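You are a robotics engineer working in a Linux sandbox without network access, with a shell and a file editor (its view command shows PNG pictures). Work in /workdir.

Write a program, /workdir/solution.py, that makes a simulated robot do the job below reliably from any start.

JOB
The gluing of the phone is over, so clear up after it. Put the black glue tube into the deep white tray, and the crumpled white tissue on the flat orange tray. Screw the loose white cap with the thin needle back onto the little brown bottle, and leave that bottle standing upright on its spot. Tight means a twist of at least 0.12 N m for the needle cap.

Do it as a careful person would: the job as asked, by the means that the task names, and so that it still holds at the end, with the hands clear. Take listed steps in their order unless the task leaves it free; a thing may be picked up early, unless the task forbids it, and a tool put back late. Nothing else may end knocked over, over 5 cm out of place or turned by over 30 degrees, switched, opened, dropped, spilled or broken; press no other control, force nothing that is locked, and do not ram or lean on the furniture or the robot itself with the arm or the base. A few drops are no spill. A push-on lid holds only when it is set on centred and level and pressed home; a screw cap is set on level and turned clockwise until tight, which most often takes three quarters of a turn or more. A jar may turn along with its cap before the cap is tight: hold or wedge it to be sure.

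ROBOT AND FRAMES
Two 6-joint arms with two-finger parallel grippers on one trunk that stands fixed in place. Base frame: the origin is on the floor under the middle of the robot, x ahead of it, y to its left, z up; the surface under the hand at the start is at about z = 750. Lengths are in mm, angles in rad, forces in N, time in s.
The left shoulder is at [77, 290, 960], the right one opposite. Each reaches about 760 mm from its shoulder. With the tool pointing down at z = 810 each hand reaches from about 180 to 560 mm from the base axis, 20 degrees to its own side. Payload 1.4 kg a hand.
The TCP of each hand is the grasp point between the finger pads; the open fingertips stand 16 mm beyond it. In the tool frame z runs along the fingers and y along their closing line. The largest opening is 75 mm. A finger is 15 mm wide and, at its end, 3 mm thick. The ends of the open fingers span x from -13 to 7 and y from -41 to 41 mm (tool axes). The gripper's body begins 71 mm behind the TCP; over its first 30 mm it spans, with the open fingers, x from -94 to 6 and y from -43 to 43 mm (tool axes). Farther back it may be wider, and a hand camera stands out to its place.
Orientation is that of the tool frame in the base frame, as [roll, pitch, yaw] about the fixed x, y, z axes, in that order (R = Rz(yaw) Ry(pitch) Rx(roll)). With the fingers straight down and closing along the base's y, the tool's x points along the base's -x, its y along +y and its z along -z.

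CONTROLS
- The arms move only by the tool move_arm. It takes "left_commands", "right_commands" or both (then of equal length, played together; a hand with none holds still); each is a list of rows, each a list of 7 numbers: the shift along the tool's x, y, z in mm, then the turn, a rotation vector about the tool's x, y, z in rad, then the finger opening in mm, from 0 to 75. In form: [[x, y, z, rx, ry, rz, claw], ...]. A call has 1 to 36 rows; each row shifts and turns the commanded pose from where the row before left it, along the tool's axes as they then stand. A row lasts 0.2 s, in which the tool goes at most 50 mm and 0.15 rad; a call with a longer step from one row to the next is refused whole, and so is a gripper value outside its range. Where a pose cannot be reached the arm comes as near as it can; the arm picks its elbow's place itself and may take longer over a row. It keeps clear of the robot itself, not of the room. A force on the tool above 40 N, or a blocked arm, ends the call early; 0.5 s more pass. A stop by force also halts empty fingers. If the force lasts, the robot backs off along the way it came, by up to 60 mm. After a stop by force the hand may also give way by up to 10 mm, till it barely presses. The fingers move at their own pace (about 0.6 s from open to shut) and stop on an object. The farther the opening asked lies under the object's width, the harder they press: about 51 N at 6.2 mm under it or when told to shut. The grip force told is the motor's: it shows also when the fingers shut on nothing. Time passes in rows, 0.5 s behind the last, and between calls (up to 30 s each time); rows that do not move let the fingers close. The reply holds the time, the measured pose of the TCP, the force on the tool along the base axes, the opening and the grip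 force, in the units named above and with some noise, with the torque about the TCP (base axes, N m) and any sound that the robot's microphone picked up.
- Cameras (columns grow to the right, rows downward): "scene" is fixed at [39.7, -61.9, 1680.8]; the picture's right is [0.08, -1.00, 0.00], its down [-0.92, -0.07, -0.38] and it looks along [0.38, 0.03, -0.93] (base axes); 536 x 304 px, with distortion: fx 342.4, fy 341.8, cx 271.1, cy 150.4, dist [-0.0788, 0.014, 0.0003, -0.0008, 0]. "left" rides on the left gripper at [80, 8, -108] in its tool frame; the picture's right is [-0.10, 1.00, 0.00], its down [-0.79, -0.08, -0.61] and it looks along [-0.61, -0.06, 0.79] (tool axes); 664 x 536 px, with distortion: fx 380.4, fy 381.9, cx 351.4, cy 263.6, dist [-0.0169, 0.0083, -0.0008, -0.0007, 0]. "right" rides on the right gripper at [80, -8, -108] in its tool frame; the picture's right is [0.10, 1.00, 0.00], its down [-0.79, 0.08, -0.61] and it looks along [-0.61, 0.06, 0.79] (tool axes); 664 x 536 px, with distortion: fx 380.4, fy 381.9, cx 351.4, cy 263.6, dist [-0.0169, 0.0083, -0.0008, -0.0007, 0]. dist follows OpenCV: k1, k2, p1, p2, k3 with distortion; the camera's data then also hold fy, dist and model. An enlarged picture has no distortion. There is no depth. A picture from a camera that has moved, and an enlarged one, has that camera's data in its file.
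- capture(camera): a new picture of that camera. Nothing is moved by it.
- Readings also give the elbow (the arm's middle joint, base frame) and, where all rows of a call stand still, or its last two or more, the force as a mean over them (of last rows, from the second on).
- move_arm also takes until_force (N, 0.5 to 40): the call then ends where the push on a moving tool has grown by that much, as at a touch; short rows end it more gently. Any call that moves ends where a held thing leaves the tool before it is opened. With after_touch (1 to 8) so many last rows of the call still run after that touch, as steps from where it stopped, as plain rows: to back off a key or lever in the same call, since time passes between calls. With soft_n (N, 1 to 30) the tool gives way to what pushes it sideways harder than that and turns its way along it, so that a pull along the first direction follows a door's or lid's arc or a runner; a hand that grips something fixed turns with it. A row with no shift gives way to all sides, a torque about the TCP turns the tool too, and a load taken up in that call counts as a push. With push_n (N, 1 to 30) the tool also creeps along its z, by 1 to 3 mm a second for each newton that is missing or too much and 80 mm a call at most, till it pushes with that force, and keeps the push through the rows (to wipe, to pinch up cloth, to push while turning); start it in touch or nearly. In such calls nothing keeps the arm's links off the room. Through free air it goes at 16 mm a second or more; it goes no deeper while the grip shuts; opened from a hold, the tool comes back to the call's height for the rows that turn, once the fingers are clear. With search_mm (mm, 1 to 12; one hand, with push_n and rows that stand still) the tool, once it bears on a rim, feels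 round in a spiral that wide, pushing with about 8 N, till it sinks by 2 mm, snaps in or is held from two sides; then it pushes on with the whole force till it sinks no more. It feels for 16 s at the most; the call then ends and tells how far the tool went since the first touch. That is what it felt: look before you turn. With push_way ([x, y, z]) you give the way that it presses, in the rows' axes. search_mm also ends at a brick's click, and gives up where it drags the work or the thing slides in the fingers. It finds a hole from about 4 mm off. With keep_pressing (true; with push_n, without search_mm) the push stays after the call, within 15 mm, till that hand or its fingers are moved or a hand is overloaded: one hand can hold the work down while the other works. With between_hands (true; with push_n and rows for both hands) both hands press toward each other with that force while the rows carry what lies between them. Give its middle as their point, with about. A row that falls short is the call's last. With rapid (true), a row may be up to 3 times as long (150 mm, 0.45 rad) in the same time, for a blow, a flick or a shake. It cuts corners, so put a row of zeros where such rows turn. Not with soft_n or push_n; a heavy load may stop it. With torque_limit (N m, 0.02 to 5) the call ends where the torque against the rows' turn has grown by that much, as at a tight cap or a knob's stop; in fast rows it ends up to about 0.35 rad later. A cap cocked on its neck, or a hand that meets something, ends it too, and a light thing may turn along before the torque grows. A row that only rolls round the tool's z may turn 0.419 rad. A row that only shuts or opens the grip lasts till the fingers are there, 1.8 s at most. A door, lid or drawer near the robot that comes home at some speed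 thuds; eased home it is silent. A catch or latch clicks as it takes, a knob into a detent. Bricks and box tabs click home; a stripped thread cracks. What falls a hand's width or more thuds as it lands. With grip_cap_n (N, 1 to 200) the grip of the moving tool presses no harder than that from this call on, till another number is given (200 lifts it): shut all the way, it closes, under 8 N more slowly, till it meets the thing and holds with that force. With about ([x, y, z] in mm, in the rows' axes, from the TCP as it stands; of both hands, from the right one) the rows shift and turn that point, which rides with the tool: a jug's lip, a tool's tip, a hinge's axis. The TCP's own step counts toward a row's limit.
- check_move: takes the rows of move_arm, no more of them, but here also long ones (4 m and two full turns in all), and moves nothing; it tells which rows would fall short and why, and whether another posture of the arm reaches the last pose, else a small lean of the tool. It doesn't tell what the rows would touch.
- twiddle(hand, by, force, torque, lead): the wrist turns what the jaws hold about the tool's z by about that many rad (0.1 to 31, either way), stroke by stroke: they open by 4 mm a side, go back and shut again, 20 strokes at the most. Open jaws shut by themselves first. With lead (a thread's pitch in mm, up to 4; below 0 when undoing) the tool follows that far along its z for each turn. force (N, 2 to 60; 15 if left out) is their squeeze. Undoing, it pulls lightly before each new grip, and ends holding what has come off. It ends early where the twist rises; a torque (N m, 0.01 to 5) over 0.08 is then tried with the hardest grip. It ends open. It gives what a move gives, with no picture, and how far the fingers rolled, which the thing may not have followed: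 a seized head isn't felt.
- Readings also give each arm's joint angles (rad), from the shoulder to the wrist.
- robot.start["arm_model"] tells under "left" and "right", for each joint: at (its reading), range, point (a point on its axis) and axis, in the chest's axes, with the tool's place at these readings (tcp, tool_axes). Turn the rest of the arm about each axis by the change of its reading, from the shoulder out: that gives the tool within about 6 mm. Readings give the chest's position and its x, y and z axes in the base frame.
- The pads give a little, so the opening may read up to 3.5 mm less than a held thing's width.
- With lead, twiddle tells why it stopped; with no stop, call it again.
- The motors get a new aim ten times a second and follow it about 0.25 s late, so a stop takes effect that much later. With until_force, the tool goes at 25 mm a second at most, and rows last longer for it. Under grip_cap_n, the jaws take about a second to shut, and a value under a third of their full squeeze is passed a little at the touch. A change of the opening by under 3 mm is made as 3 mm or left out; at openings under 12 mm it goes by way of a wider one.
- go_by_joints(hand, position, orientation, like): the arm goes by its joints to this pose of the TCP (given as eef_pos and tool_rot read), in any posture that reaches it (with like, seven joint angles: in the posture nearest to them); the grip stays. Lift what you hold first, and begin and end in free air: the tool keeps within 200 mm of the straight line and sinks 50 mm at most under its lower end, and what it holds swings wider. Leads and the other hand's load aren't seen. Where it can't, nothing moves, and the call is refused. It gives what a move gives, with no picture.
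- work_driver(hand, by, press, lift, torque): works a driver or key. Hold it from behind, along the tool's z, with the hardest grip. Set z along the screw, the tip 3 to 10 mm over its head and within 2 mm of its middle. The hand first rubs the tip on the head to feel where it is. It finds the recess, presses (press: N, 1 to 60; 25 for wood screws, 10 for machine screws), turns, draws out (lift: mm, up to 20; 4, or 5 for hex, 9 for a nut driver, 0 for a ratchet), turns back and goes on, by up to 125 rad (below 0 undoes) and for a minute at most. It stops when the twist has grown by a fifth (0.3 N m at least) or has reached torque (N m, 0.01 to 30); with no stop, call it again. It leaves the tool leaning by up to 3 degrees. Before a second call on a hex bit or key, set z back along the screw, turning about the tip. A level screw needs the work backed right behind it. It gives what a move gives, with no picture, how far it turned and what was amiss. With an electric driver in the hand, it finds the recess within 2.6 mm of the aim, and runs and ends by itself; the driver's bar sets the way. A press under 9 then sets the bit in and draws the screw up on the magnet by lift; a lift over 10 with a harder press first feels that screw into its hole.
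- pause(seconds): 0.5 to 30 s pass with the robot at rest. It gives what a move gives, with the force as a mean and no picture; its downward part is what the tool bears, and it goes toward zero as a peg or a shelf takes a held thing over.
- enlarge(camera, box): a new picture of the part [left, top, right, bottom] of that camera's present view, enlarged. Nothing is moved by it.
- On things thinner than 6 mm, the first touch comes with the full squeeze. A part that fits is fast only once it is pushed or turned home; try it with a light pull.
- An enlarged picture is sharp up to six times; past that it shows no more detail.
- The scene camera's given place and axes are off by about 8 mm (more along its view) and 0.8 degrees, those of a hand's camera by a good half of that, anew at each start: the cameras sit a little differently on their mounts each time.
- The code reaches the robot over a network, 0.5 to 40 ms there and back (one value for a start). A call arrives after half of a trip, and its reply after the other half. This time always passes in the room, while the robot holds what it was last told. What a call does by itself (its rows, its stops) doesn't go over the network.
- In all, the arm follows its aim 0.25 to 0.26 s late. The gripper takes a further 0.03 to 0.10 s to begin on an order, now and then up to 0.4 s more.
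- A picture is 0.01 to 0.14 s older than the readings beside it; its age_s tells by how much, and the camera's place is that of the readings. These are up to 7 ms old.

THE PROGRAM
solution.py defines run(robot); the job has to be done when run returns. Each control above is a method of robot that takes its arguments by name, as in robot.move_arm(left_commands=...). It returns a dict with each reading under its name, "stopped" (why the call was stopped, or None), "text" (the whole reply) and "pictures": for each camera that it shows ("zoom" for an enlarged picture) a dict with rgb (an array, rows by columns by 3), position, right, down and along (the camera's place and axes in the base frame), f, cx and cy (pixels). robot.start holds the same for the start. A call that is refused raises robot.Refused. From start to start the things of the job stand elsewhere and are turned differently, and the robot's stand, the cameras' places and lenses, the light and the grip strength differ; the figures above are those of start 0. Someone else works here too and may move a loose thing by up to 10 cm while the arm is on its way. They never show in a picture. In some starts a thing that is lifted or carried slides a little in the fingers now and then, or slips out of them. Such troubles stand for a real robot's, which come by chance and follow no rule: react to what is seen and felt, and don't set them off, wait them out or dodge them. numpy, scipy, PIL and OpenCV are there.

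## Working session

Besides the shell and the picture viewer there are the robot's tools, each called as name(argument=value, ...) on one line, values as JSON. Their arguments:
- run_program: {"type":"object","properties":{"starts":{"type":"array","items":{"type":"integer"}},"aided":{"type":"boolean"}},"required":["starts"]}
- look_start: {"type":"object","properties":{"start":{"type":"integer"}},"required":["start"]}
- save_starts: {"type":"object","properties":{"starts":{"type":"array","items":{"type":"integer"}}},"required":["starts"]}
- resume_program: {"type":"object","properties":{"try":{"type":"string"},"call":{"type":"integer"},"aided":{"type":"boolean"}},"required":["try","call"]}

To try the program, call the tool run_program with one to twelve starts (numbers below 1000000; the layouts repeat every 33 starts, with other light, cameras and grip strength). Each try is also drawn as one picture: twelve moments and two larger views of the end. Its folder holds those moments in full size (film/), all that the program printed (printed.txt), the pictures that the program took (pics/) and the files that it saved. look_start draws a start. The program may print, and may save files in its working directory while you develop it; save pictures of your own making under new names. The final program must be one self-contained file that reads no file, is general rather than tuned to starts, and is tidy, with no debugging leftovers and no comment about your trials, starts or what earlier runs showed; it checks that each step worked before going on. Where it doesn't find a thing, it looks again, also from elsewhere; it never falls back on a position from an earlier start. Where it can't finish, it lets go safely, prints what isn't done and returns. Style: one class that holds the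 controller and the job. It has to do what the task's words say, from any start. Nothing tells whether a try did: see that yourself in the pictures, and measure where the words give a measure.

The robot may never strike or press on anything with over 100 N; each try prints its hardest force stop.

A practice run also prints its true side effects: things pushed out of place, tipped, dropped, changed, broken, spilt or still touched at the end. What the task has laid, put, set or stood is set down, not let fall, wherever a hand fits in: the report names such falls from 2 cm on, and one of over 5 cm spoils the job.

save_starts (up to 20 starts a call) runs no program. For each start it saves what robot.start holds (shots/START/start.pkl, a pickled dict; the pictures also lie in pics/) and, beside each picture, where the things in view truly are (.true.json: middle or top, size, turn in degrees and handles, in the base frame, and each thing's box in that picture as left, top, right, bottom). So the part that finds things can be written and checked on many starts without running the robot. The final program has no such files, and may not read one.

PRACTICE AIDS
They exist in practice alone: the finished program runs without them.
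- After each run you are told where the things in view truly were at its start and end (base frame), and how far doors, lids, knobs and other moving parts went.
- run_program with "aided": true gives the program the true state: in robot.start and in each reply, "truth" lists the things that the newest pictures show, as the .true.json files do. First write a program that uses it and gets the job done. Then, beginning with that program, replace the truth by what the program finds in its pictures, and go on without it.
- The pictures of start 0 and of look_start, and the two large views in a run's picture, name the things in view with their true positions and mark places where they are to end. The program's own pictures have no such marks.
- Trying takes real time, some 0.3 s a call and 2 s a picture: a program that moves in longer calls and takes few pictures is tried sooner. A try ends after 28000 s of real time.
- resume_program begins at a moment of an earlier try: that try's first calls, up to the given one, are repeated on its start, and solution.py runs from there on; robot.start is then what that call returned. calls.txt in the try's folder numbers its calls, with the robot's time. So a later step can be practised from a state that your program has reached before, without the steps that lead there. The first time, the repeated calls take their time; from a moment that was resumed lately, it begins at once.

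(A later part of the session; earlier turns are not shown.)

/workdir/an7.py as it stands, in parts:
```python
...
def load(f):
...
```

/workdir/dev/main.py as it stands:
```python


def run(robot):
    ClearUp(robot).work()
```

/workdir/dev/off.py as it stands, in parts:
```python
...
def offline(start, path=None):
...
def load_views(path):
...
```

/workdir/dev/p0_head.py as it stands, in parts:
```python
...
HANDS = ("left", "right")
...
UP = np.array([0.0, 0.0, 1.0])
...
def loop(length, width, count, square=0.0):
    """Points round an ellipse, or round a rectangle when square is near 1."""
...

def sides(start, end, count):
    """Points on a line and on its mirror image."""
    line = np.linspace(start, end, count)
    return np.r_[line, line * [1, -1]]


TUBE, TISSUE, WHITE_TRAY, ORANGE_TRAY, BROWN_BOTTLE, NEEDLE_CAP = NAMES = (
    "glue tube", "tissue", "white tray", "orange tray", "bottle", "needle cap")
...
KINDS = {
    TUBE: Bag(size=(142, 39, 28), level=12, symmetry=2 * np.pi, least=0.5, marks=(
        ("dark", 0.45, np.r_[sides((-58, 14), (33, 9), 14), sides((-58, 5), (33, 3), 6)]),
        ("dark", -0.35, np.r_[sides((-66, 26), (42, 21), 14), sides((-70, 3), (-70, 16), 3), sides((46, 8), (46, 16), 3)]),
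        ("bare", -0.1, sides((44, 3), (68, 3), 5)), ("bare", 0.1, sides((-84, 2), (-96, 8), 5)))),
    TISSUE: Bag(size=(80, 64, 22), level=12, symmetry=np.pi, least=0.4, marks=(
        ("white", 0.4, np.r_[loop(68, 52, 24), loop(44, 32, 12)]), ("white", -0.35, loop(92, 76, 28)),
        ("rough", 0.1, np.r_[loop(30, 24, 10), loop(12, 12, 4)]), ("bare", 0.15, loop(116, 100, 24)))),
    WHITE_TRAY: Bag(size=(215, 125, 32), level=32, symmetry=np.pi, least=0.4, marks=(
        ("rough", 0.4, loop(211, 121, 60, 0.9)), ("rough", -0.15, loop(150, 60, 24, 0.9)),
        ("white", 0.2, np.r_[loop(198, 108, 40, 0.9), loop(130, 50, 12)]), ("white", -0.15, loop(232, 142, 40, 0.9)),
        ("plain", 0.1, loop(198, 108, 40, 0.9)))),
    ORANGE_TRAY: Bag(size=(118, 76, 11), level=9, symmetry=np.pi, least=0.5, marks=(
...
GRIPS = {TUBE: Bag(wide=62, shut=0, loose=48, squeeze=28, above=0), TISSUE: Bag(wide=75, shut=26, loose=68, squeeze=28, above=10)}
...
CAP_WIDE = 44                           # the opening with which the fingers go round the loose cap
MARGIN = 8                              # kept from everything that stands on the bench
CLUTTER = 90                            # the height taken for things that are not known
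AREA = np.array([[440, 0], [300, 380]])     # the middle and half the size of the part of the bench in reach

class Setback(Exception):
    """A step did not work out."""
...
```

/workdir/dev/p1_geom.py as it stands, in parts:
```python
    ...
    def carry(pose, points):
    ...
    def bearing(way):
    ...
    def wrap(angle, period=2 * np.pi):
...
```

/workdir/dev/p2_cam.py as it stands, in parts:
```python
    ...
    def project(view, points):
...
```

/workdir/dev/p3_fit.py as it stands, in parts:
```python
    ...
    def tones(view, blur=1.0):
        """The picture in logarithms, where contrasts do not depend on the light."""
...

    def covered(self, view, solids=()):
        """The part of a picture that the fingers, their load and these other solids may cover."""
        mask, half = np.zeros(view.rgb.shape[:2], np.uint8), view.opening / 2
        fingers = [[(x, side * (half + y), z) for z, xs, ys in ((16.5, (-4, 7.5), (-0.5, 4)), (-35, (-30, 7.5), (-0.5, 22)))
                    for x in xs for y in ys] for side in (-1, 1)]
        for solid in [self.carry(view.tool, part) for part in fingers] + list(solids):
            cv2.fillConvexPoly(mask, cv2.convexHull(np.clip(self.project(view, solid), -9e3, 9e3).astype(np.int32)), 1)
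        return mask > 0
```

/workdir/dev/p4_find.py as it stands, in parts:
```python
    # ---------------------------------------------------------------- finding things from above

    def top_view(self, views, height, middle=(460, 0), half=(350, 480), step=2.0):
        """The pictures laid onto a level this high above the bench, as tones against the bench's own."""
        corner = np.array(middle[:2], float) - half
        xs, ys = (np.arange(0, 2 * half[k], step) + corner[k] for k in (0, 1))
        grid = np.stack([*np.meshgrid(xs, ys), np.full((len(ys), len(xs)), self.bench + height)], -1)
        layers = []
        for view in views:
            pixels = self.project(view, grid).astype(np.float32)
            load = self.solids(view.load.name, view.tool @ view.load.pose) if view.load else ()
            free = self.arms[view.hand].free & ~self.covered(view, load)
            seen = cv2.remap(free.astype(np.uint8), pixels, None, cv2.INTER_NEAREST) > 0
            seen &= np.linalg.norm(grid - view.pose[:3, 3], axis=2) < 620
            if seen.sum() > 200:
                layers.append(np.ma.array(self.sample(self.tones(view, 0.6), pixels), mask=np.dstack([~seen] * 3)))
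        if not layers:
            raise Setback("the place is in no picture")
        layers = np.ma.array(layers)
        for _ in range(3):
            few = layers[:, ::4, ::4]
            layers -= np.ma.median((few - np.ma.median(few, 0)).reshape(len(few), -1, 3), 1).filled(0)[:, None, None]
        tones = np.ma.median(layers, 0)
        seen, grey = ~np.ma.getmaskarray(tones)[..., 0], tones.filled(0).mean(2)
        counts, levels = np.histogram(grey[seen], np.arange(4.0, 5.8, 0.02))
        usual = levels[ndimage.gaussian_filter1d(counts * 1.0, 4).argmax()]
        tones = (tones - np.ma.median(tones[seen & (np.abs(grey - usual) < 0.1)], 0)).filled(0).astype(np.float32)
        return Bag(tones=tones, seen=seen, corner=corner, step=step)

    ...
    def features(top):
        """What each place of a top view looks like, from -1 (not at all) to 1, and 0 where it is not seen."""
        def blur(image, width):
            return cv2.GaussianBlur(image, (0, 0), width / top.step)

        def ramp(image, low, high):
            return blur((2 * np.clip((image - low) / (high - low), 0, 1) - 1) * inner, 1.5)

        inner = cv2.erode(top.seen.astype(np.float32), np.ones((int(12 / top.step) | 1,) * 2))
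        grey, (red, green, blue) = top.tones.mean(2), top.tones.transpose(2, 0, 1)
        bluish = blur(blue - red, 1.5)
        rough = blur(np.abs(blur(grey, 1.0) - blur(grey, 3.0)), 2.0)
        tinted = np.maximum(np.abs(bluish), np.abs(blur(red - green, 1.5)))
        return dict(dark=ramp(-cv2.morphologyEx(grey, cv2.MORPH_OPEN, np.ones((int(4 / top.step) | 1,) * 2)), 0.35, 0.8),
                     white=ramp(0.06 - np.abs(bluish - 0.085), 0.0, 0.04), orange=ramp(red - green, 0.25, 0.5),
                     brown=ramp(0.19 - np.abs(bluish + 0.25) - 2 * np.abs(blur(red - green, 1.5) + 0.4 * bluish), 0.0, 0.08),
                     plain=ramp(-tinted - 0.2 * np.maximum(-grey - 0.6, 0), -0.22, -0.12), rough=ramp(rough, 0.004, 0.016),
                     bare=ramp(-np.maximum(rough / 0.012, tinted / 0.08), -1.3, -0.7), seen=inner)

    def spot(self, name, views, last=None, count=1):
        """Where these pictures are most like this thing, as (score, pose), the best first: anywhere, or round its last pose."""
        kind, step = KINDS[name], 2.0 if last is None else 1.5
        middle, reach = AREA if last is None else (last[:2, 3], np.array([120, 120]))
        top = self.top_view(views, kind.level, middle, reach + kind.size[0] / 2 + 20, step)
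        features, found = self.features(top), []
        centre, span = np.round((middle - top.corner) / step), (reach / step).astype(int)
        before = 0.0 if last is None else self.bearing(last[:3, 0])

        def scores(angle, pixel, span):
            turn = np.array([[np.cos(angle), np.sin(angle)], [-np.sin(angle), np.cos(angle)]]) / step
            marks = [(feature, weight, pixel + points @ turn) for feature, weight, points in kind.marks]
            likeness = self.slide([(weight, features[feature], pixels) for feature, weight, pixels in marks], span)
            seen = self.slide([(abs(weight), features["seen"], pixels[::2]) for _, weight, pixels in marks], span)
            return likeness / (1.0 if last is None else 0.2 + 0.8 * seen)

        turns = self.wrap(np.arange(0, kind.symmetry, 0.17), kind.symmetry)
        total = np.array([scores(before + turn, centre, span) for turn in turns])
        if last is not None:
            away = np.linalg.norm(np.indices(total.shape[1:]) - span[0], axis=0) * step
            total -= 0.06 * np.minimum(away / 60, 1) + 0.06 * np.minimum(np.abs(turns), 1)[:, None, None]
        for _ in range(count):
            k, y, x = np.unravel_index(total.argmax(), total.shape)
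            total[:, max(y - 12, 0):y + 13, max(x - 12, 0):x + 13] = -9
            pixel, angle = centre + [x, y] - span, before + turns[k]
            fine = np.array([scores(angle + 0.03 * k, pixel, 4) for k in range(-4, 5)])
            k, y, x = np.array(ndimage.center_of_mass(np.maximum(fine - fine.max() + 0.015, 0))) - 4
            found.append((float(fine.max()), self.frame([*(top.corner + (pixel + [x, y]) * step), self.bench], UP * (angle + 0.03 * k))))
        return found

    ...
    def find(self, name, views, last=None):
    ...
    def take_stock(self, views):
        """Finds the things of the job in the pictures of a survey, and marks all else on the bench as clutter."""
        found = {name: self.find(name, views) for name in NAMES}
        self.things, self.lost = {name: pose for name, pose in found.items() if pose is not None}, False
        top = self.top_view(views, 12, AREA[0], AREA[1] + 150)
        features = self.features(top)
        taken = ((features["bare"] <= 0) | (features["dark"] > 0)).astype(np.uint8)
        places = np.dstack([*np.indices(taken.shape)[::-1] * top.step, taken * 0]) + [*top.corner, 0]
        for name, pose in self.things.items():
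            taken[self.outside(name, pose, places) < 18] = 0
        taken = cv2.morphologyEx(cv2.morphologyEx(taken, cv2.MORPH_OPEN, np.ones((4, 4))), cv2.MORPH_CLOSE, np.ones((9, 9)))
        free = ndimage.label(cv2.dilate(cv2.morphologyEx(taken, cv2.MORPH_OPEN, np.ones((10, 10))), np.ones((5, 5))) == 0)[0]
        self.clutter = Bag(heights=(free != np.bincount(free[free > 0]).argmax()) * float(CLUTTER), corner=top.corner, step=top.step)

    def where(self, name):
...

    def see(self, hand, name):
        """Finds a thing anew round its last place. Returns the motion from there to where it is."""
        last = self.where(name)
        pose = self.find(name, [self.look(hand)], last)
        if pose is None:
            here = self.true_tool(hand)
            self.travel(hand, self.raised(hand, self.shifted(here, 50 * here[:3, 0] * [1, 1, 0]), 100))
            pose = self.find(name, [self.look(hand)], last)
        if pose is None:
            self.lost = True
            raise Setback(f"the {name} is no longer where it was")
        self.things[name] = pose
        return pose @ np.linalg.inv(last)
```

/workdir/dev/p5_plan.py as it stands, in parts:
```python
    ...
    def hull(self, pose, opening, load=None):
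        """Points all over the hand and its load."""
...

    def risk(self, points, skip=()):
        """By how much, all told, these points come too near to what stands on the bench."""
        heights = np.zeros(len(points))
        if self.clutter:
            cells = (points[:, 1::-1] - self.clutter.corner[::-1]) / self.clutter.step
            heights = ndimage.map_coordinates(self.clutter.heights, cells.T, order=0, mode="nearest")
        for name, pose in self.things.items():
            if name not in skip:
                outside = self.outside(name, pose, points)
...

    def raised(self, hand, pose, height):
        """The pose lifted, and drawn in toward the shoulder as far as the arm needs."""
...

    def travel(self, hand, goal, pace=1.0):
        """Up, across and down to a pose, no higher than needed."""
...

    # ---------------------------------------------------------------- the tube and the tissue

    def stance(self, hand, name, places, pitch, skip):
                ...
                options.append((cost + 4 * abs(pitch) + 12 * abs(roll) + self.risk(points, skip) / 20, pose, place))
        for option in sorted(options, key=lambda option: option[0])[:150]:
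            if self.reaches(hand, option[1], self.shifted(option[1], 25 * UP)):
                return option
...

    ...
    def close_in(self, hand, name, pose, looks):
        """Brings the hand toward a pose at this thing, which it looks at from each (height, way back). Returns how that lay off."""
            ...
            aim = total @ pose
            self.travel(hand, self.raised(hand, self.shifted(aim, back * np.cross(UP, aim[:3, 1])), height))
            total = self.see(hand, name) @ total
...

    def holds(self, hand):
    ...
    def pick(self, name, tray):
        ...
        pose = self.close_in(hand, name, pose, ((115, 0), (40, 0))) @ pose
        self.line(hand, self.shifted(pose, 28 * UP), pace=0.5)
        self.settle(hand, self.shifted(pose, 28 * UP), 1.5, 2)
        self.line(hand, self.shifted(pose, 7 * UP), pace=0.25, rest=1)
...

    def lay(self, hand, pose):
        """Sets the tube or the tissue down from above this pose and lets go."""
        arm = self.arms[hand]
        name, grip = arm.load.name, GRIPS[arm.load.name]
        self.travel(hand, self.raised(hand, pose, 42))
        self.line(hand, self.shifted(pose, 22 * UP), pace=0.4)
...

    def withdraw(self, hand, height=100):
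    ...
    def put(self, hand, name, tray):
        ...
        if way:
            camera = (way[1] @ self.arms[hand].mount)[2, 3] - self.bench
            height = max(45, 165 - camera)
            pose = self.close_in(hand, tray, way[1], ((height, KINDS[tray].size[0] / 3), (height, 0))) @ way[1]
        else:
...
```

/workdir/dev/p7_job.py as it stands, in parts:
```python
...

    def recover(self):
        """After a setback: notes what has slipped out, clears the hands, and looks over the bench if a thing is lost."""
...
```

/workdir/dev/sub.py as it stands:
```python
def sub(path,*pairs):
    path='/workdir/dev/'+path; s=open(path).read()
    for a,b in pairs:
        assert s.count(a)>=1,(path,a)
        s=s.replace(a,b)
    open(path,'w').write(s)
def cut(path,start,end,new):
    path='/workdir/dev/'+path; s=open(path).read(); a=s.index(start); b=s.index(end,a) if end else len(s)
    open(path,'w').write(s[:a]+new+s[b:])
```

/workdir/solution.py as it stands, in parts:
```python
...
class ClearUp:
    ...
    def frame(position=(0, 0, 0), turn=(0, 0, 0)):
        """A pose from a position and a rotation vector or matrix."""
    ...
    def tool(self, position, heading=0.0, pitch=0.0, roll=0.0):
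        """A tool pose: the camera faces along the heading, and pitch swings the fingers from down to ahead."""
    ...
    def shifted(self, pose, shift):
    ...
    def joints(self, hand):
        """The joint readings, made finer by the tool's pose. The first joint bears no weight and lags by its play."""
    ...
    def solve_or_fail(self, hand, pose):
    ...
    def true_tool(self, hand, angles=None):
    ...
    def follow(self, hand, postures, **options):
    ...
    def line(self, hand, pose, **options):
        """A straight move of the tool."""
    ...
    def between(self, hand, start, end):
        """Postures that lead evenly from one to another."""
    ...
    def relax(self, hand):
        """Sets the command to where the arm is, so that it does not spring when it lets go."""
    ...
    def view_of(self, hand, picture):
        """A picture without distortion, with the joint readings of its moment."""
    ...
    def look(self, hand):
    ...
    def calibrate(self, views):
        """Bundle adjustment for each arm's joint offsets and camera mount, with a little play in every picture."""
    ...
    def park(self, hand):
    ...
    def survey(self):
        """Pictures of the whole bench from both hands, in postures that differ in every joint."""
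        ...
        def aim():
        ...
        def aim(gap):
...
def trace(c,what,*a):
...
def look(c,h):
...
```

View /workdir/s.png

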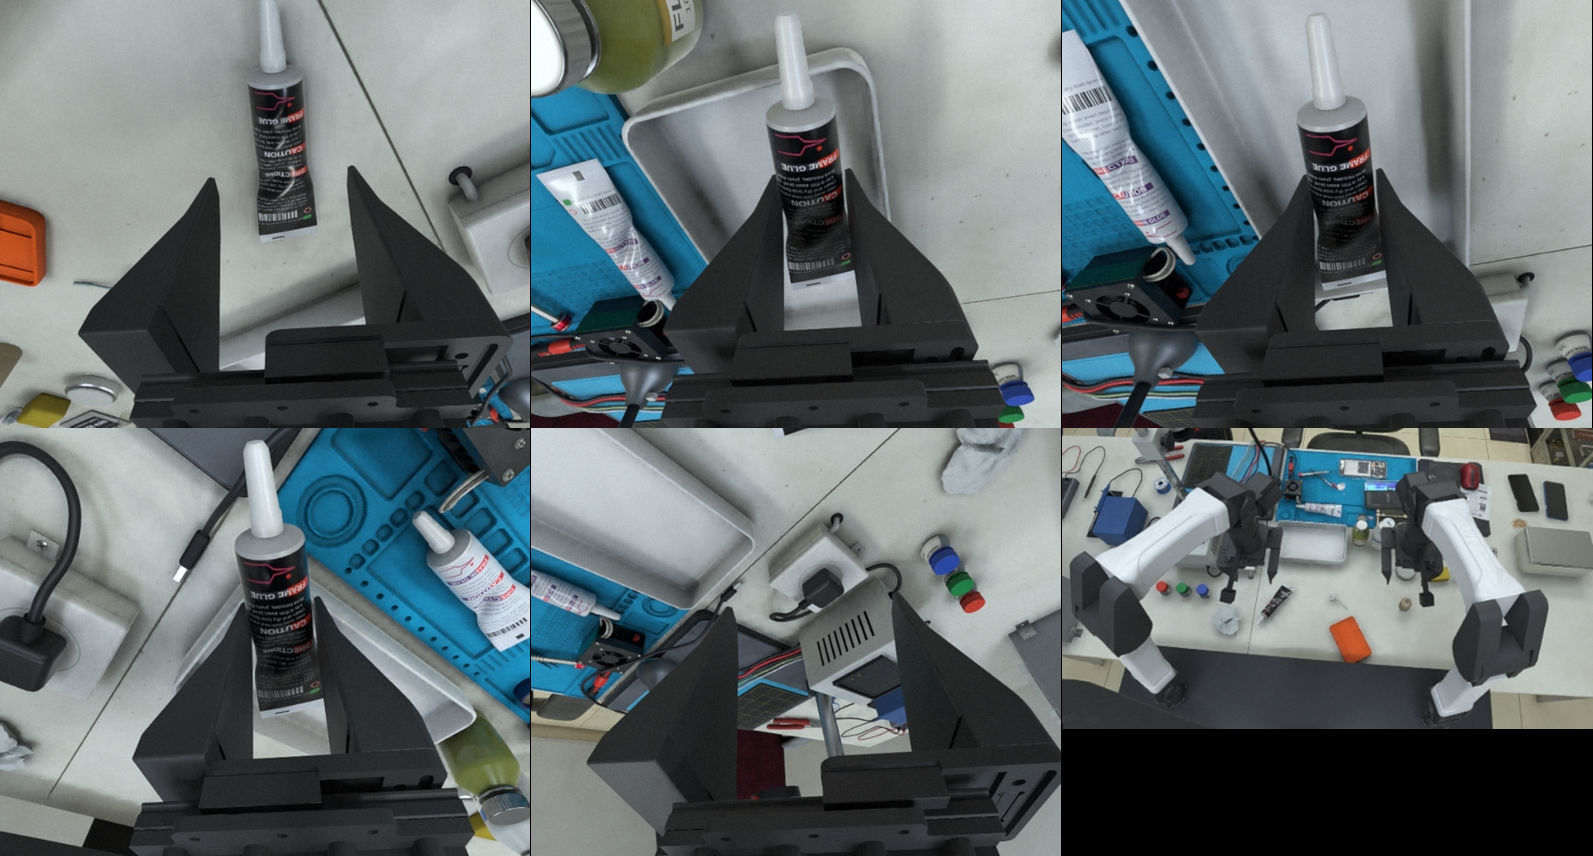

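```bash
cd /workdir; cat > an20.py <<'E'
exec(open('dev/off.py').read())
R='runs/024_start0/'
c=offline(0,R+'survey.pkl'); _,_,c.bench,things=pickle.load(open(R+'survey.pkl','rb'))
rows=[]
for vs in [load_views(R+'survey.pkl')]+[load_views(R+'look%02d.pkl'%k) for k in (3,4,5,6)]:
    top=c.top_view(vs,32,things[WHITE_TRAY][:2,3],np.array([200,200]),1.5); f=c.features(top)
    im=np.clip(np.exp(top.tones)*150,0,255).astype(np.uint8)*top.seen[...,None]
    g=top.tones.mean(2)
    th=cv2.morphologyEx(g,cv2.MORPH_TOPHAT,cv2.getStructuringElement(cv2.MORPH_ELLIPSE,(7,7)))
    rows.append(np.hstack([im[...,::-1]]+[np.dstack([np.uint8(127+127*x)]*3) for x in (f['rough'],f['white'],f['plain'],np.clip(th/.1,0,2)-1)]))
cv2.imwrite('s.png',np.vstack(rows))
E
python an20.py
```

```text
(no output)
```

View /workdir/s.png

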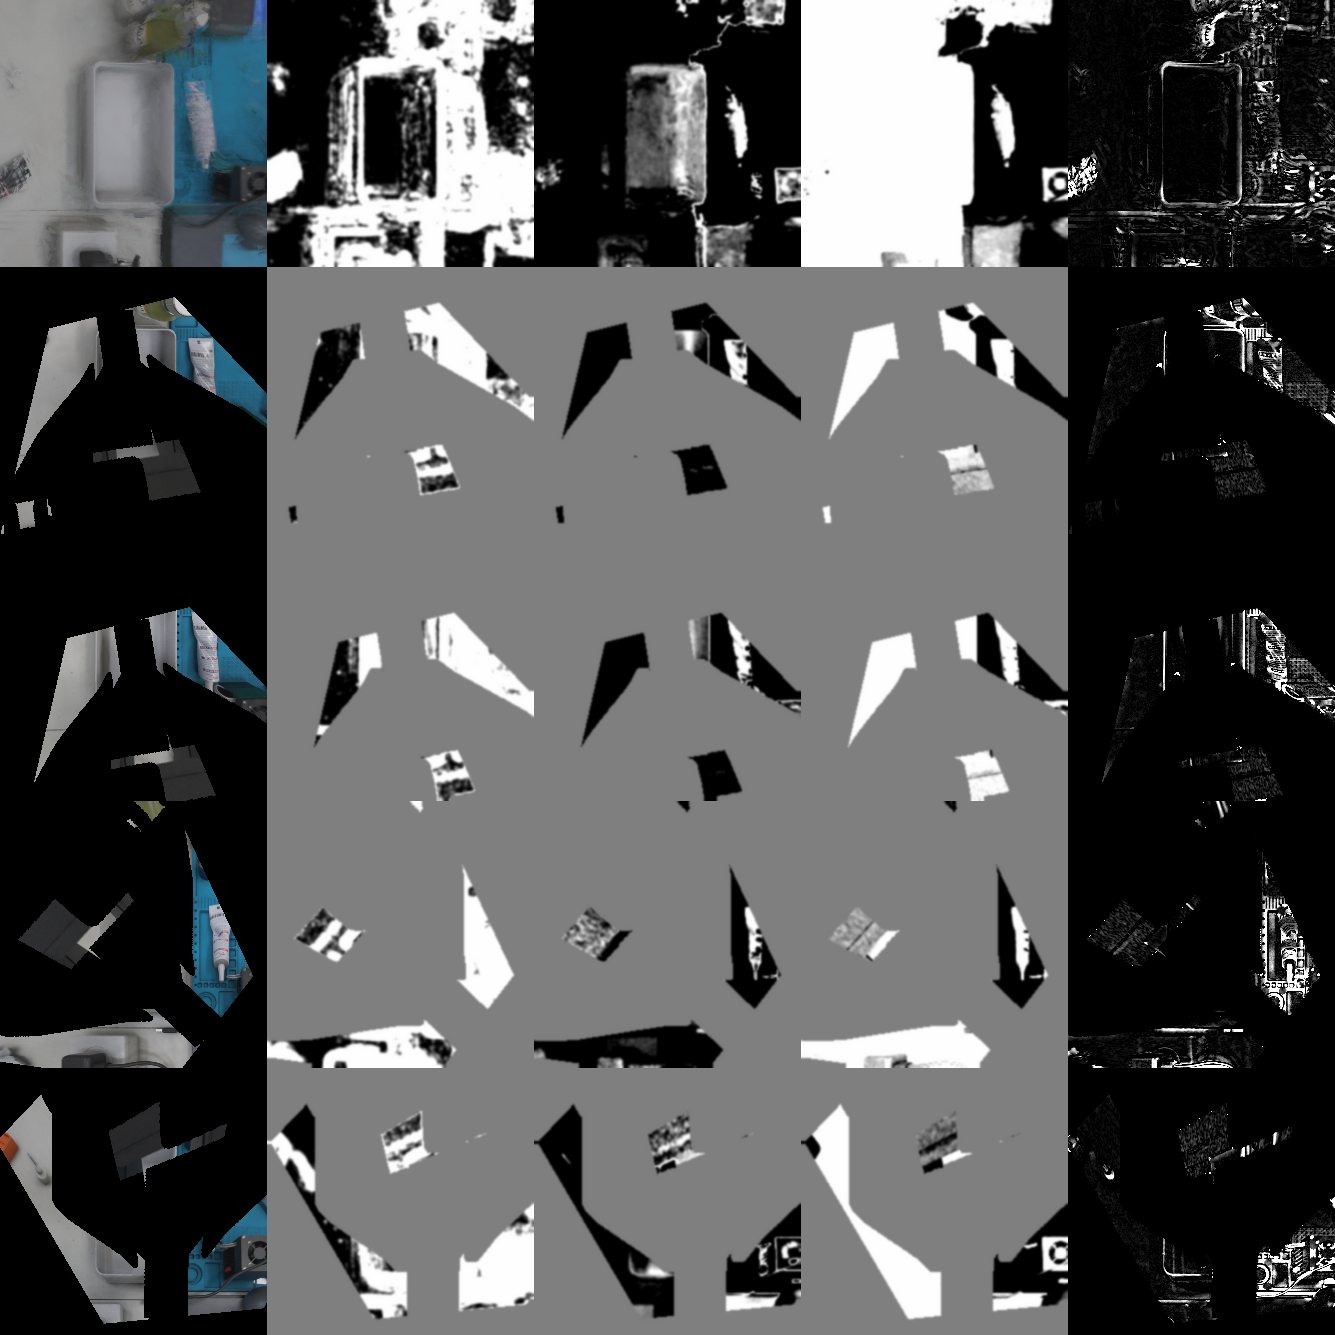

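```bash
cd /workdir; cat > an21.py <<'E'
exec(open('dev/off.py').read())
R='runs/024_start0/'
c=offline(0,R+'survey.pkl'); _,_,c.bench,things=pickle.load(open(R+'survey.pkl','rb'))
sv=load_views(R+'survey.pkl')
out=[]
for v in [sv[5],sv[14],load_views(R+'look02.pkl')[0],load_views(R+'look03.pkl')[0]]:
    im=np.clip((v.rgb/255.)**.5*255,0,255).astype(np.uint8); half=v.opening/2
    parts=[[(x,side*(half+y),z) for z,xs,ys in ((16.5,(-4,7.5),(-.5,4)),(-35,(-30,7.5),(-.5,22))) for x in xs for y in ys] for side in(-1,1)]
    def dr(parts,col):
        for p in parts:
            h=cv2.convexHull(np.clip(c.project(v,c.carry(v.tool,p)),-9e3,9e3).astype(np.int32)); cv2.polylines(im,[h],True,col,1)
    dr(parts,(255,0,0))
    parts=[[(x,side*(half+y),z) for z,xs,ys in ((16.5,(-4,7.5),(-.5,4)),(-45,(-85,7.5),(-.5,26)),(-66,(-95,7.5),(-.5,26))) for x in xs for y in ys] for side in(-1,1)]
    dr(parts,(0,255,0))
    dr([list(product((-94,6),(-48,48),(-60,-100)))],(0,255,255))
    out.append(im[...,::-1])
cv2.imwrite('s.png',np.vstack([np.hstack(out[:2]),np.hstack(out[2:])]))
E
python an21.py
```

```text
(no output)
```

View /workdir/s.png

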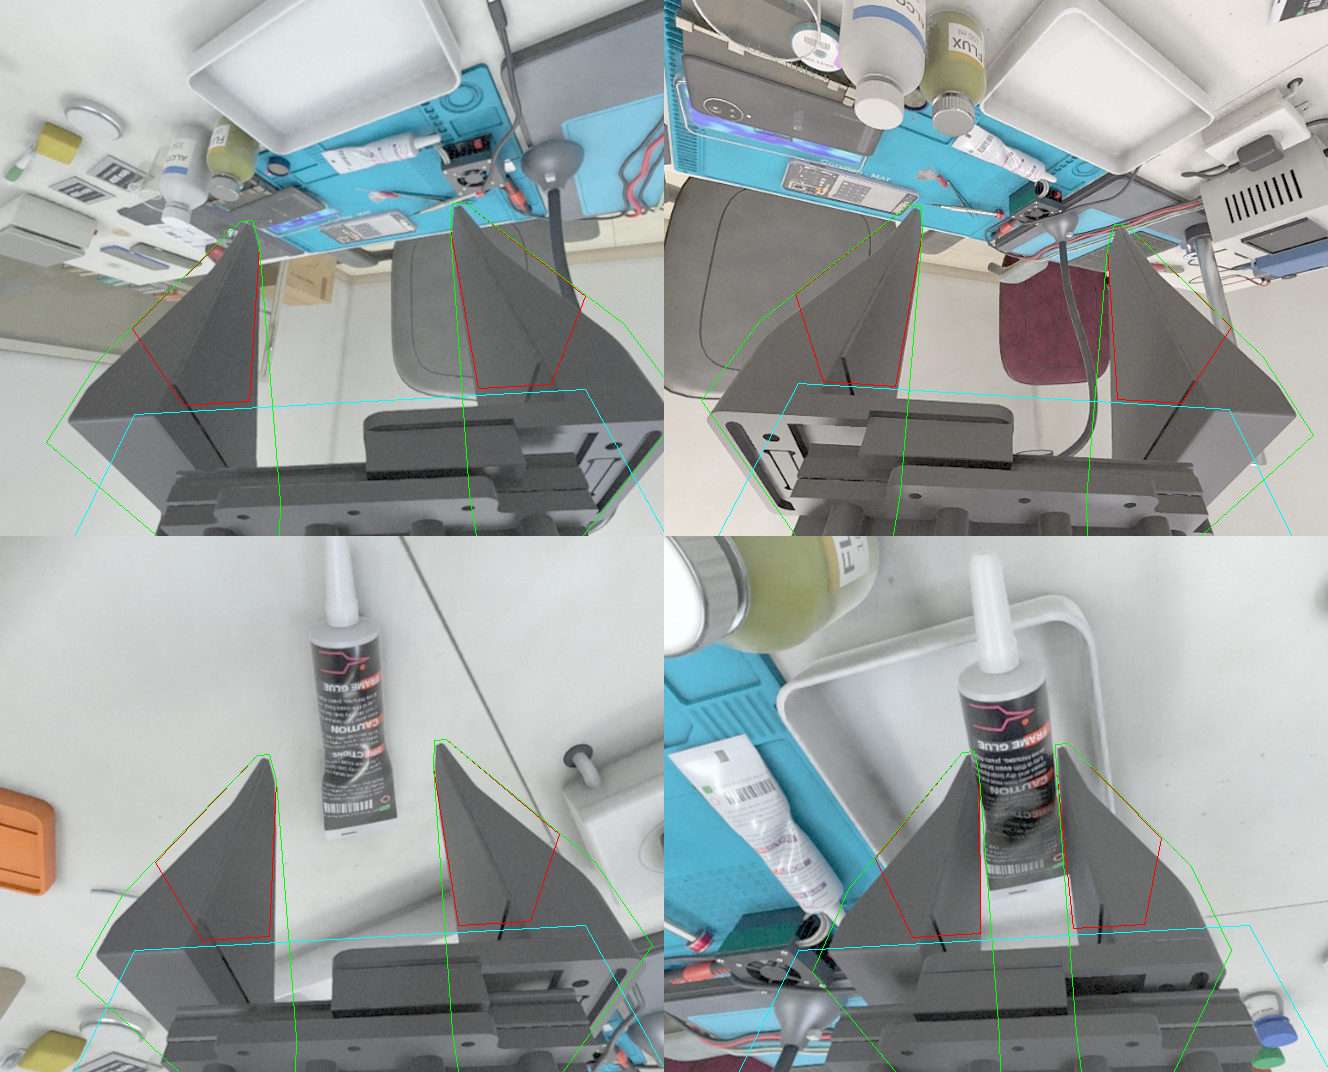

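```bash
cd /workdir; cat > /tmp/ed.py <<'E'
exec(open('/workdir/dev/sub.py').read())
cut('p3_fit.py','    def covered(',None,'''    def covered(self, view, solids=()):
        """The part of a picture that the gripper and these other solids may cover."""
        mask, half = np.zeros(view.rgb.shape[:2], np.uint8), view.opening / 2
        parts = [[(x, side * (half + y), z) for z, back, wide in ((16.5, -4, 4), (-45, -85, 26), (-66, -95, 26))
                  for x in (back, 7.5) for y in (-0.5, wide)] for side in (-1, 1)]
        parts.append(list(product((-94, 6), (-48, 48), (-59, -100))))
        for solid in [self.carry(view.tool, part) for part in parts] + list(solids):
            cv2.fillConvexPoly(mask, cv2.convexHull(np.clip(self.project(view, solid), -9e3, 9e3).astype(np.int32)), 1)
        return mask > 0
''')
sub('p4_find.py',('free = self.arms[view.hand].free & ~self.covered(view, load)','free = ~self.covered(view, load)'),
 ('''        return dict(dark=''','''        ridge = cv2.morphologyEx(grey, cv2.MORPH_TOPHAT, cv2.getStructuringElement(cv2.MORPH_ELLIPSE, (int(10 / top.step) | 1,) * 2))
        return dict(ridge=ramp(cv2.dilate(ridge, np.ones((2, 2))), 0.02, 0.06), dark='''))
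sub('p0_head.py',('''        ("rough", 0.4, loop(211, 121, 60, 0.9)), ("rough", -0.15, loop(150, 60, 24, 0.9)),
        ("white", 0.2, np.r_[loop(198, 108, 40, 0.9), loop(130, 50, 12)]), ("white", -0.15, loop(232, 142, 40, 0.9)),
        ("plain", 0.1, loop(198, 108, 40, 0.9)))),''','''        ("ridge", 0.5, rim(211, 121, 11, 8)), ("ridge", -0.2, rim(196, 106, 5, 12)), ("plain", 0.15, rim(196, 106, 5, 16)),
        ("white", 0.08, rim(180, 90, 5, 16)), ("white", -0.07, rim(230, 140, 20, 16)))),'''),
('''def sides(start''','''def rim(length, width, radius, step):
    """Evenly spaced points round a rectangle with rounded corners."""
    turns = np.linspace(0, 2 * np.pi, 41) + 0.01
    ways = np.c_[np.cos(turns), np.sin(turns)]
    points = np.sign(ways) * [length / 2 - radius, width / 2 - radius] + radius * ways
    along = np.r_[0, np.linalg.norm(np.diff(points, axis=0), axis=1).cumsum()]
    return np.stack([np.interp(np.arange(0, along[-1], step), along, values) for values in points.T], 1)


def sides(start'''))
sub('p4_find.py',('np.arange(0, kind.symmetry, 0.17)','np.arange(0, kind.symmetry, min(kind.turn, 0.17))' ))
s=open('/workdir/dev/p4_find.py').read().replace('min(kind.turn, 0.17)','0.05 if name == WHITE_TRAY else 0.17').replace('fine = np.array([scores(angle + 0.03 * k','fine = np.array([scores(angle + turns[1] / 6 * k').replace('UP * (angle + 0.03 * k)','UP * (angle + turns[1] / 6 * k)')
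s=s.replace('''        turns = self.wrap(np.arange(0, kind.symmetry, 0.05 if name == WHITE_TRAY else 0.17), kind.symmetry)''','''        notch = 0.05 if name == WHITE_TRAY else 0.18
        turns = self.wrap(np.arange(0, kind.symmetry, notch), kind.symmetry)''').replace('turns[1] / 6','notch / 6')
open('/workdir/dev/p4_find.py','w').write(s)
E
python /tmp/ed.py; cat > an20.py <<'E'
exec(open('dev/off.py').read())
R='runs/024_start0/'
c=offline(0,R+'survey.pkl'); _,_,c.bench,things=pickle.load(open(R+'survey.pkl','rb'))
rows=[]
def P(T): return '(%.0f,%.0f|%.0f)'%(*T[:2,3],np.degrees(c.bearing(T[:3,0])))
for k,vs in enumerate([load_views(R+'survey.pkl')]+[load_views(R+'look%02d.pkl'%k) for k in (3,4,5,6,7)]):
    t=time.time(); r=c.spot(WHITE_TRAY,vs,things[WHITE_TRAY] if k else None,4); print([('%.2f'%s,P(p)) for s,p in r],round(time.time()-t,1))
    top=c.top_view(vs,32,things[WHITE_TRAY][:2,3],np.array([200,200]),1.5); f=c.features(top)
    im=np.clip(np.exp(top.tones)*150,0,255).astype(np.uint8)*top.seen[...,None]
    for u in (c.carry(r[0][1],np.c_[rim(211,121,11,8),0*rim(211,121,11,8)[:,0]])[:,:2]-top.corner)/top.step: cv2.circle(im,tuple(np.int32(u.round())),0,(255,0,0),-1)
    rows.append(np.vstack([im[...,::-1]]+[np.dstack([np.uint8(127+127*x)]*3) for x in (f['ridge'],f['white'])]))
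cv2.imwrite('s.png',np.hstack(rows))
E
python an20.py
```

```text
[('0.56', '(508,34|90)'), ('0.32', '(671,-232|-86)'), ('0.28', '(567,-379|83)'), ('0.28', '(704,-365|3)')] 2.0
[('0.39', '(512,32|91)'), ('0.34', '(562,36|96)'), ('0.33', '(539,31|112)'), ('0.30', '(513,7|90)')] 0.5
[('0.52', '(514,37|90)'), ('0.52', '(514,14|90)'), ('0.51', '(514,59|90)'), ('0.52', '(514,-6|90)')] 0.5
[('0.42', '(520,44|90)'), ('0.42', '(532,25|90)'), ('0.41', '(532,72|90)'), ('0.36', '(532,-5|90)')] 0.5
[('0.37', '(515,38|90)'), ('0.35', '(528,73|89)'), ('0.30', '(534,41|94)'), ('0.26', '(514,107|90)')] 0.5
[('0.49', '(513,44|90)'), ('0.36', '(392,66|89)'), ('0.36', '(390,-8|89)'), ('0.35', '(393,84|88)')] 0.5
```

View /workdir/s.png

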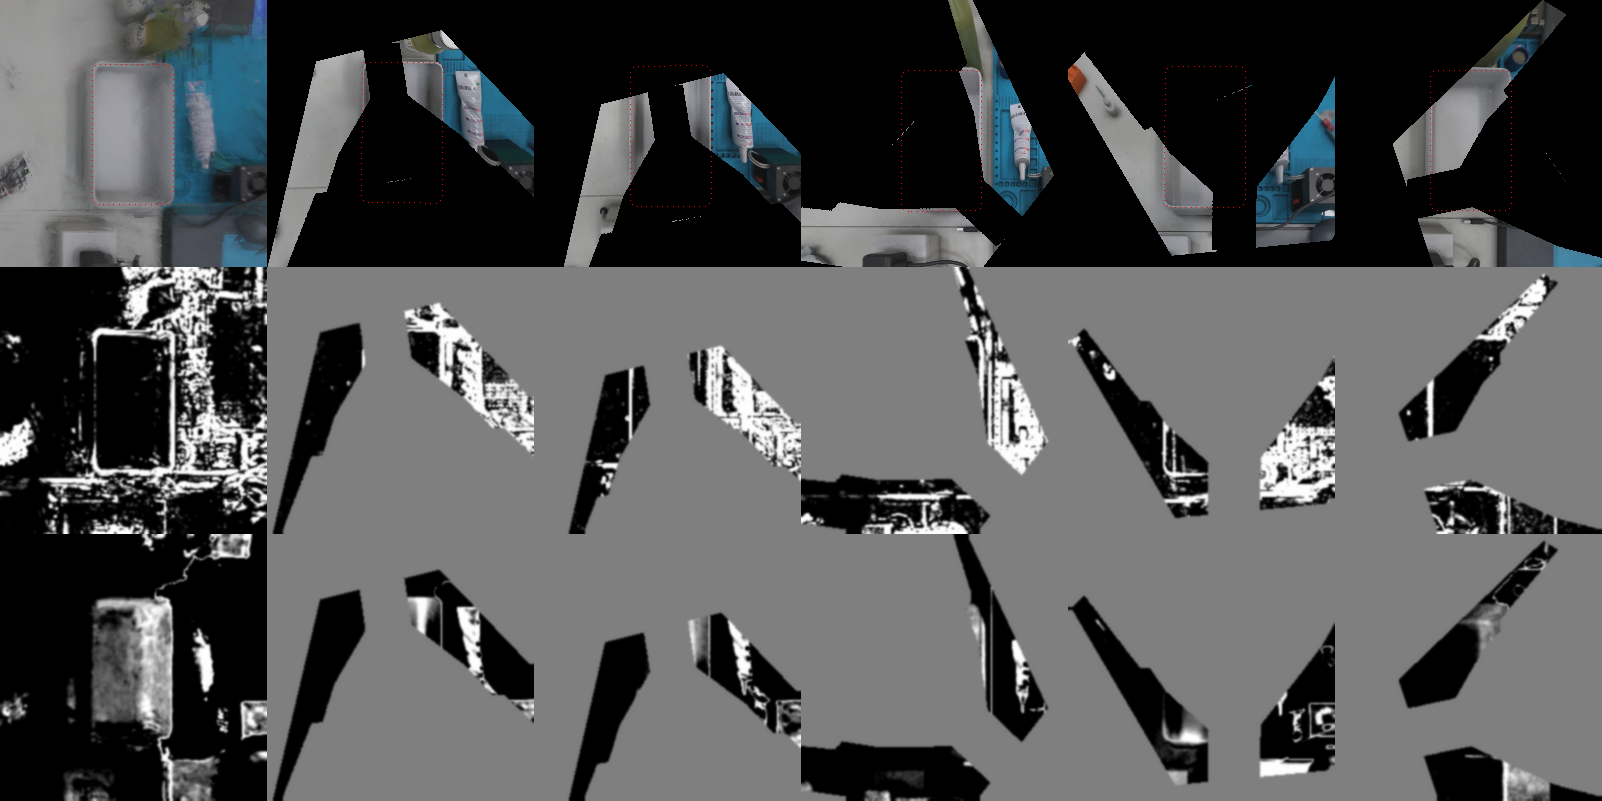

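```bash
cd /workdir; cat > /tmp/a.py <<'E'
import pickle
L=pickle.load(open('layouts.pkl','rb'))
for n,x in L[0].items(): print(n,x.get('centre') or x.get('top'),x.get('size'),x.get('yaw'))
E
python /tmp/a.py
```

```text
black glue tube [321.0, 116.0, 760.0] [26.0, 39.0, 139.0] -154.0
white tray [521.0, 33.0, 753.0] [200.0, 112.0] 90.0
crumpled tissue [262.0, 240.0, 758.0] None None
silicone parts tray [238.0, -104.0, 755.0] [118.0, 76.0, 11.0] 30.0
needle bottle [347.0, -251.0, 774.0] [31.0, 31.0, 49.0] 59.0
cap of the black glue tube [270.0, 146.0, 766.0] [14.0, 12.0, 27.0] -154.0
lid [552.0, -114.0, 831.0] [32.0, 32.0, 11.0] -90.0
power supply plug [455.0, 225.0, 783.0] [34.0, 38.0, 43.0] 90.0
alcohol pad tin [455.0, -255.0, 757.0] [60.0, 60.0, 15.0] 90.0
needle cap [345.0, -63.0, 763.0] [53.0, 40.0, 49.0] 93.0
alcohol bottle [538.0, -173.0, 806.0] [52.0, 52.0, 113.0] -90.0
cleaning sponge [450.0, -350.0, 761.0] None None
solder paste jar [340.0, 320.0, 767.0] [36.0, 36.0, 34.0] 90.0
big plastic cup [550.0, -239.0, 785.0] [62.0, 59.0, 70.0] 90.0
```

```bash
cd /workdir; cat > /tmp/ed.py <<'E'
exec(open('/workdir/dev/sub.py').read())
sub('p0_head.py',('symmetry=np.pi, least=0.4, marks=(\n        ("ridge"','symmetry=np.pi, least=0.3, marks=(\n        ("ridge"'),
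 ('CLUTTER = 90                            # the height taken for things that are not known','CLUTTER = 90                            # the height taken for things that are not known\nTALLEST = 125                           # the height at which they are passed over'))
sub('p4_find.py',('heights=(free != np.bincount(free[free > 0]).argmax()) * float(CLUTTER)','taken=1.0 * (free != np.bincount(free[free > 0]).argmax())'))
cut('p4_find.py','    def see(self',None,'''    def look_round(self, hand, place):
        """Pictures of a place and all round it from well above."""
        heading, views = self.bearing(place - self.arms[hand].points[0]), []
        for back, side in ((0, 60), (0, -60), (120, -60), (120, 60)):
            pose = self.tool(self.carry(self.frame([*place[:2], self.bench], UP * heading), [-back, side, 0]), heading)
            pose[0, 3] = max(pose[0, 3], 250)
            self.travel(hand, self.raised(hand, pose, TALLEST + 35))
            views.append(self.look(hand))
        return views

    def see(self, hand, name):
        """Finds a thing anew round its last place, with a wider look if it seems to have left it. Returns its motion."""
        last = self.where(name)
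        pose = self.find(name, [self.look(hand)], last)
        if pose is None or np.linalg.norm((pose - last)[:2, 3]) > 20:
            pose = self.find(name, self.look_round(hand, last[:3, 3]), last)
        if pose is None:
            self.lost = True
            raise Setback(f"the {name} is no longer where it was")
        self.things[name] = pose
        return pose @ np.linalg.inv(last)
''')
sub('p5_plan.py',('def risk(self, points, skip=()):','def risk(self, points, skip=(), clutter=CLUTTER):'),
 ('heights = ndimage.map_coordinates(self.clutter.heights,','heights = clutter * ndimage.map_coordinates(self.clutter.taken,'))
cut('p5_plan.py','    def travel(','    # -------------------------------------------------------------'+'--- the tube','''    def is_clear(self, hand, pose):
        arm = self.arms[hand]
        return not self.risk(self.hull(pose, arm.opening, arm.load), [arm.load and arm.load.name], TALLEST)

    def above(self, hand, pose, height):
        """The pose lifted by this much, or as much more as keeps the hand clear."""
        while height < TALLEST + 20 and not self.is_clear(hand, self.raised(hand, pose, height)):
            height += 15
        return self.raised(hand, pose, height)

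    def travel(self, hand, goal, pace=1.0):
        """Up, across and down to a pose, no higher than needed."""
        here, start, end = self.true_tool(hand), self.joints(hand), self.solve_or_fail(hand, goal)
        for level in max(here[2, 3], goal[2, 3]) + np.arange(0, 210, 15):
            tops = [self.solve_or_fail(hand, self.raised(hand, pose, level - pose[2, 3])) if level > pose[2, 3] + 5 else angles
                    for pose, angles in ((here, start), (goal, end))]
            across = self.between(hand, *tops)
            if level > self.bench + TALLEST + 60 or all(self.is_clear(hand, self.true_tool(hand, angles)) for angles in across[:-1]):
                break
        self.follow(hand, self.between(hand, start, tops[0]) + across + self.between(hand, tops[1], end), pace=pace, rest=1)

''')
sub('p5_plan.py',('''        for option in sorted(options, key=lambda option: option[0])[:150]:
            if self''','''        for option in sorted(options, key=lambda option: option[0])[:150]:
            if option[0] < 40 and self'''),
('self.travel(hand, self.raised(hand, self.shifted(aim, back * np.cross(UP, aim[:3, 1])), height))','self.travel(hand, self.above(hand, self.shifted(aim, back * np.cross(UP, aim[:3, 1])), height))'),
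('''        self.line(hand, self.shifted(pose, 28 * UP), pace=0.5)
        self.settle''','''        self.travel(hand, self.shifted(pose, 28 * UP), pace=0.5)
        self.settle'''),
('''            camera = (way[1] @ self.arms[hand].mount)[2, 3] - self.bench
            height = max(45, 165 - camera)
            pose = self.close_in(hand, tray, way[1], ((height, KINDS[tray].size[0] / 3), (height, 0))) @ way[1]''',
'''            height = max(45, self.bench + 165 - (way[1] @ self.arms[hand].mount)[2, 3])
            pose = self.close_in(hand, tray, way[1], ((height + 40, KINDS[tray].size[0] / 3), (height, 0))) @ way[1]'''),
('''        """Sets the tube or the tissue down from above this pose and lets go."""
        arm = self.arms[hand]
        name, grip = arm.load.name, GRIPS[arm.load.name]
''','''        """Sets the load down from above this pose and lets go."""
        arm = self.arms[hand]
        name, grip = arm.load.name, GRIPS.get(arm.load.name, Bag(loose=CAP_WIDE, above=0))
'''))
cut('p7_job.py','    def recover(',None,'''    def recover(self, empty=False):
        """After a setback: notes what has slipped out and clears the hands, also of their loads if asked or a thing is lost."""
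        for hand in HANDS:
            arm = self.arms[hand]
            if arm.load and self.holds(hand):
                if empty or self.lost:
                    self.lay(hand, arm.load.home)
            elif not arm.parked:
                if arm.load:
                    self.things[arm.load.name][:2, 3] = self.true_tool(hand)[:2, 3]
                arm.load = None
                self.relax(hand)
                self.grip(hand, max(arm.opening, 48))
                self.withdraw(hand, max(40, self.bench + 130 - self.true_tool(hand)[2, 3]))

    def persist(self, step, *arguments, tries=8):
        """Repeats a step until it tells that it is done."""
        troubled = False
        for _ in range(tries):
            try:
                if troubled:
                    self.recover()
                troubled = False
                if step(*arguments):
                    return True
            except (Setback, self.robot.Refused) as trouble:
                print(f"Setback: {trouble}")
                troubled = True
        return False

    def prepare(self):
        views = [self.view_of(hand, self.robot.start["pictures"][hand]) for hand in HANDS] + self.survey()
        self.calibrate(views)
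        self.take_stock(views)
        self.trace("stock", views)  # DBG
        return True

    def attend(self, step, *arguments):
        """A step of the job, after a new survey if a thing has been lost."""
        if self.lost:
            self.take_stock(self.survey())
        return step(*arguments)

    def clear_hands(self):
        self.recover(empty=True)
        return True

    def retire(self):
        for hand in HANDS:
            self.park(hand)
        return True

    def work(self):
        steps = {"the glue tube is not in the white tray": (self.bring, TUBE, WHITE_TRAY),
                 "the tissue is not on the orange tray": (self.bring, TISSUE, ORANGE_TRAY),
                 "the cap is not tight on the standing bottle": (self.cap_bottle,)}
        ready, undone = self.persist(self.prepare, tries=3), []
        for words, step in steps.items():
            if not (ready and self.persist(self.attend, *step)):
                undone.append(words)
                ready = ready and self.persist(self.clear_hands, tries=3)
        self.persist(self.retire, tries=3)
        print("Not done: " + "; ".join(undone) if undone else "Done.")
''')
E
python /tmp/ed.py; dev/mk.sh main.py; python -c "import ast;ast.parse(open('solution.py').read())"; sed -n 1,200p runs/024_start0/calls.txt | sed -n 44,52p
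```

```text
44 79.3 s move_arm
45 80.5 s move_arm
46 82.4 s move_arm
47 83.1 s go_by_joints
48 84.0 s move_arm
49 86.3 s move_arm
50 87.7 s move_arm
51 93.4 s move_arm
52 93.4 s capture
```

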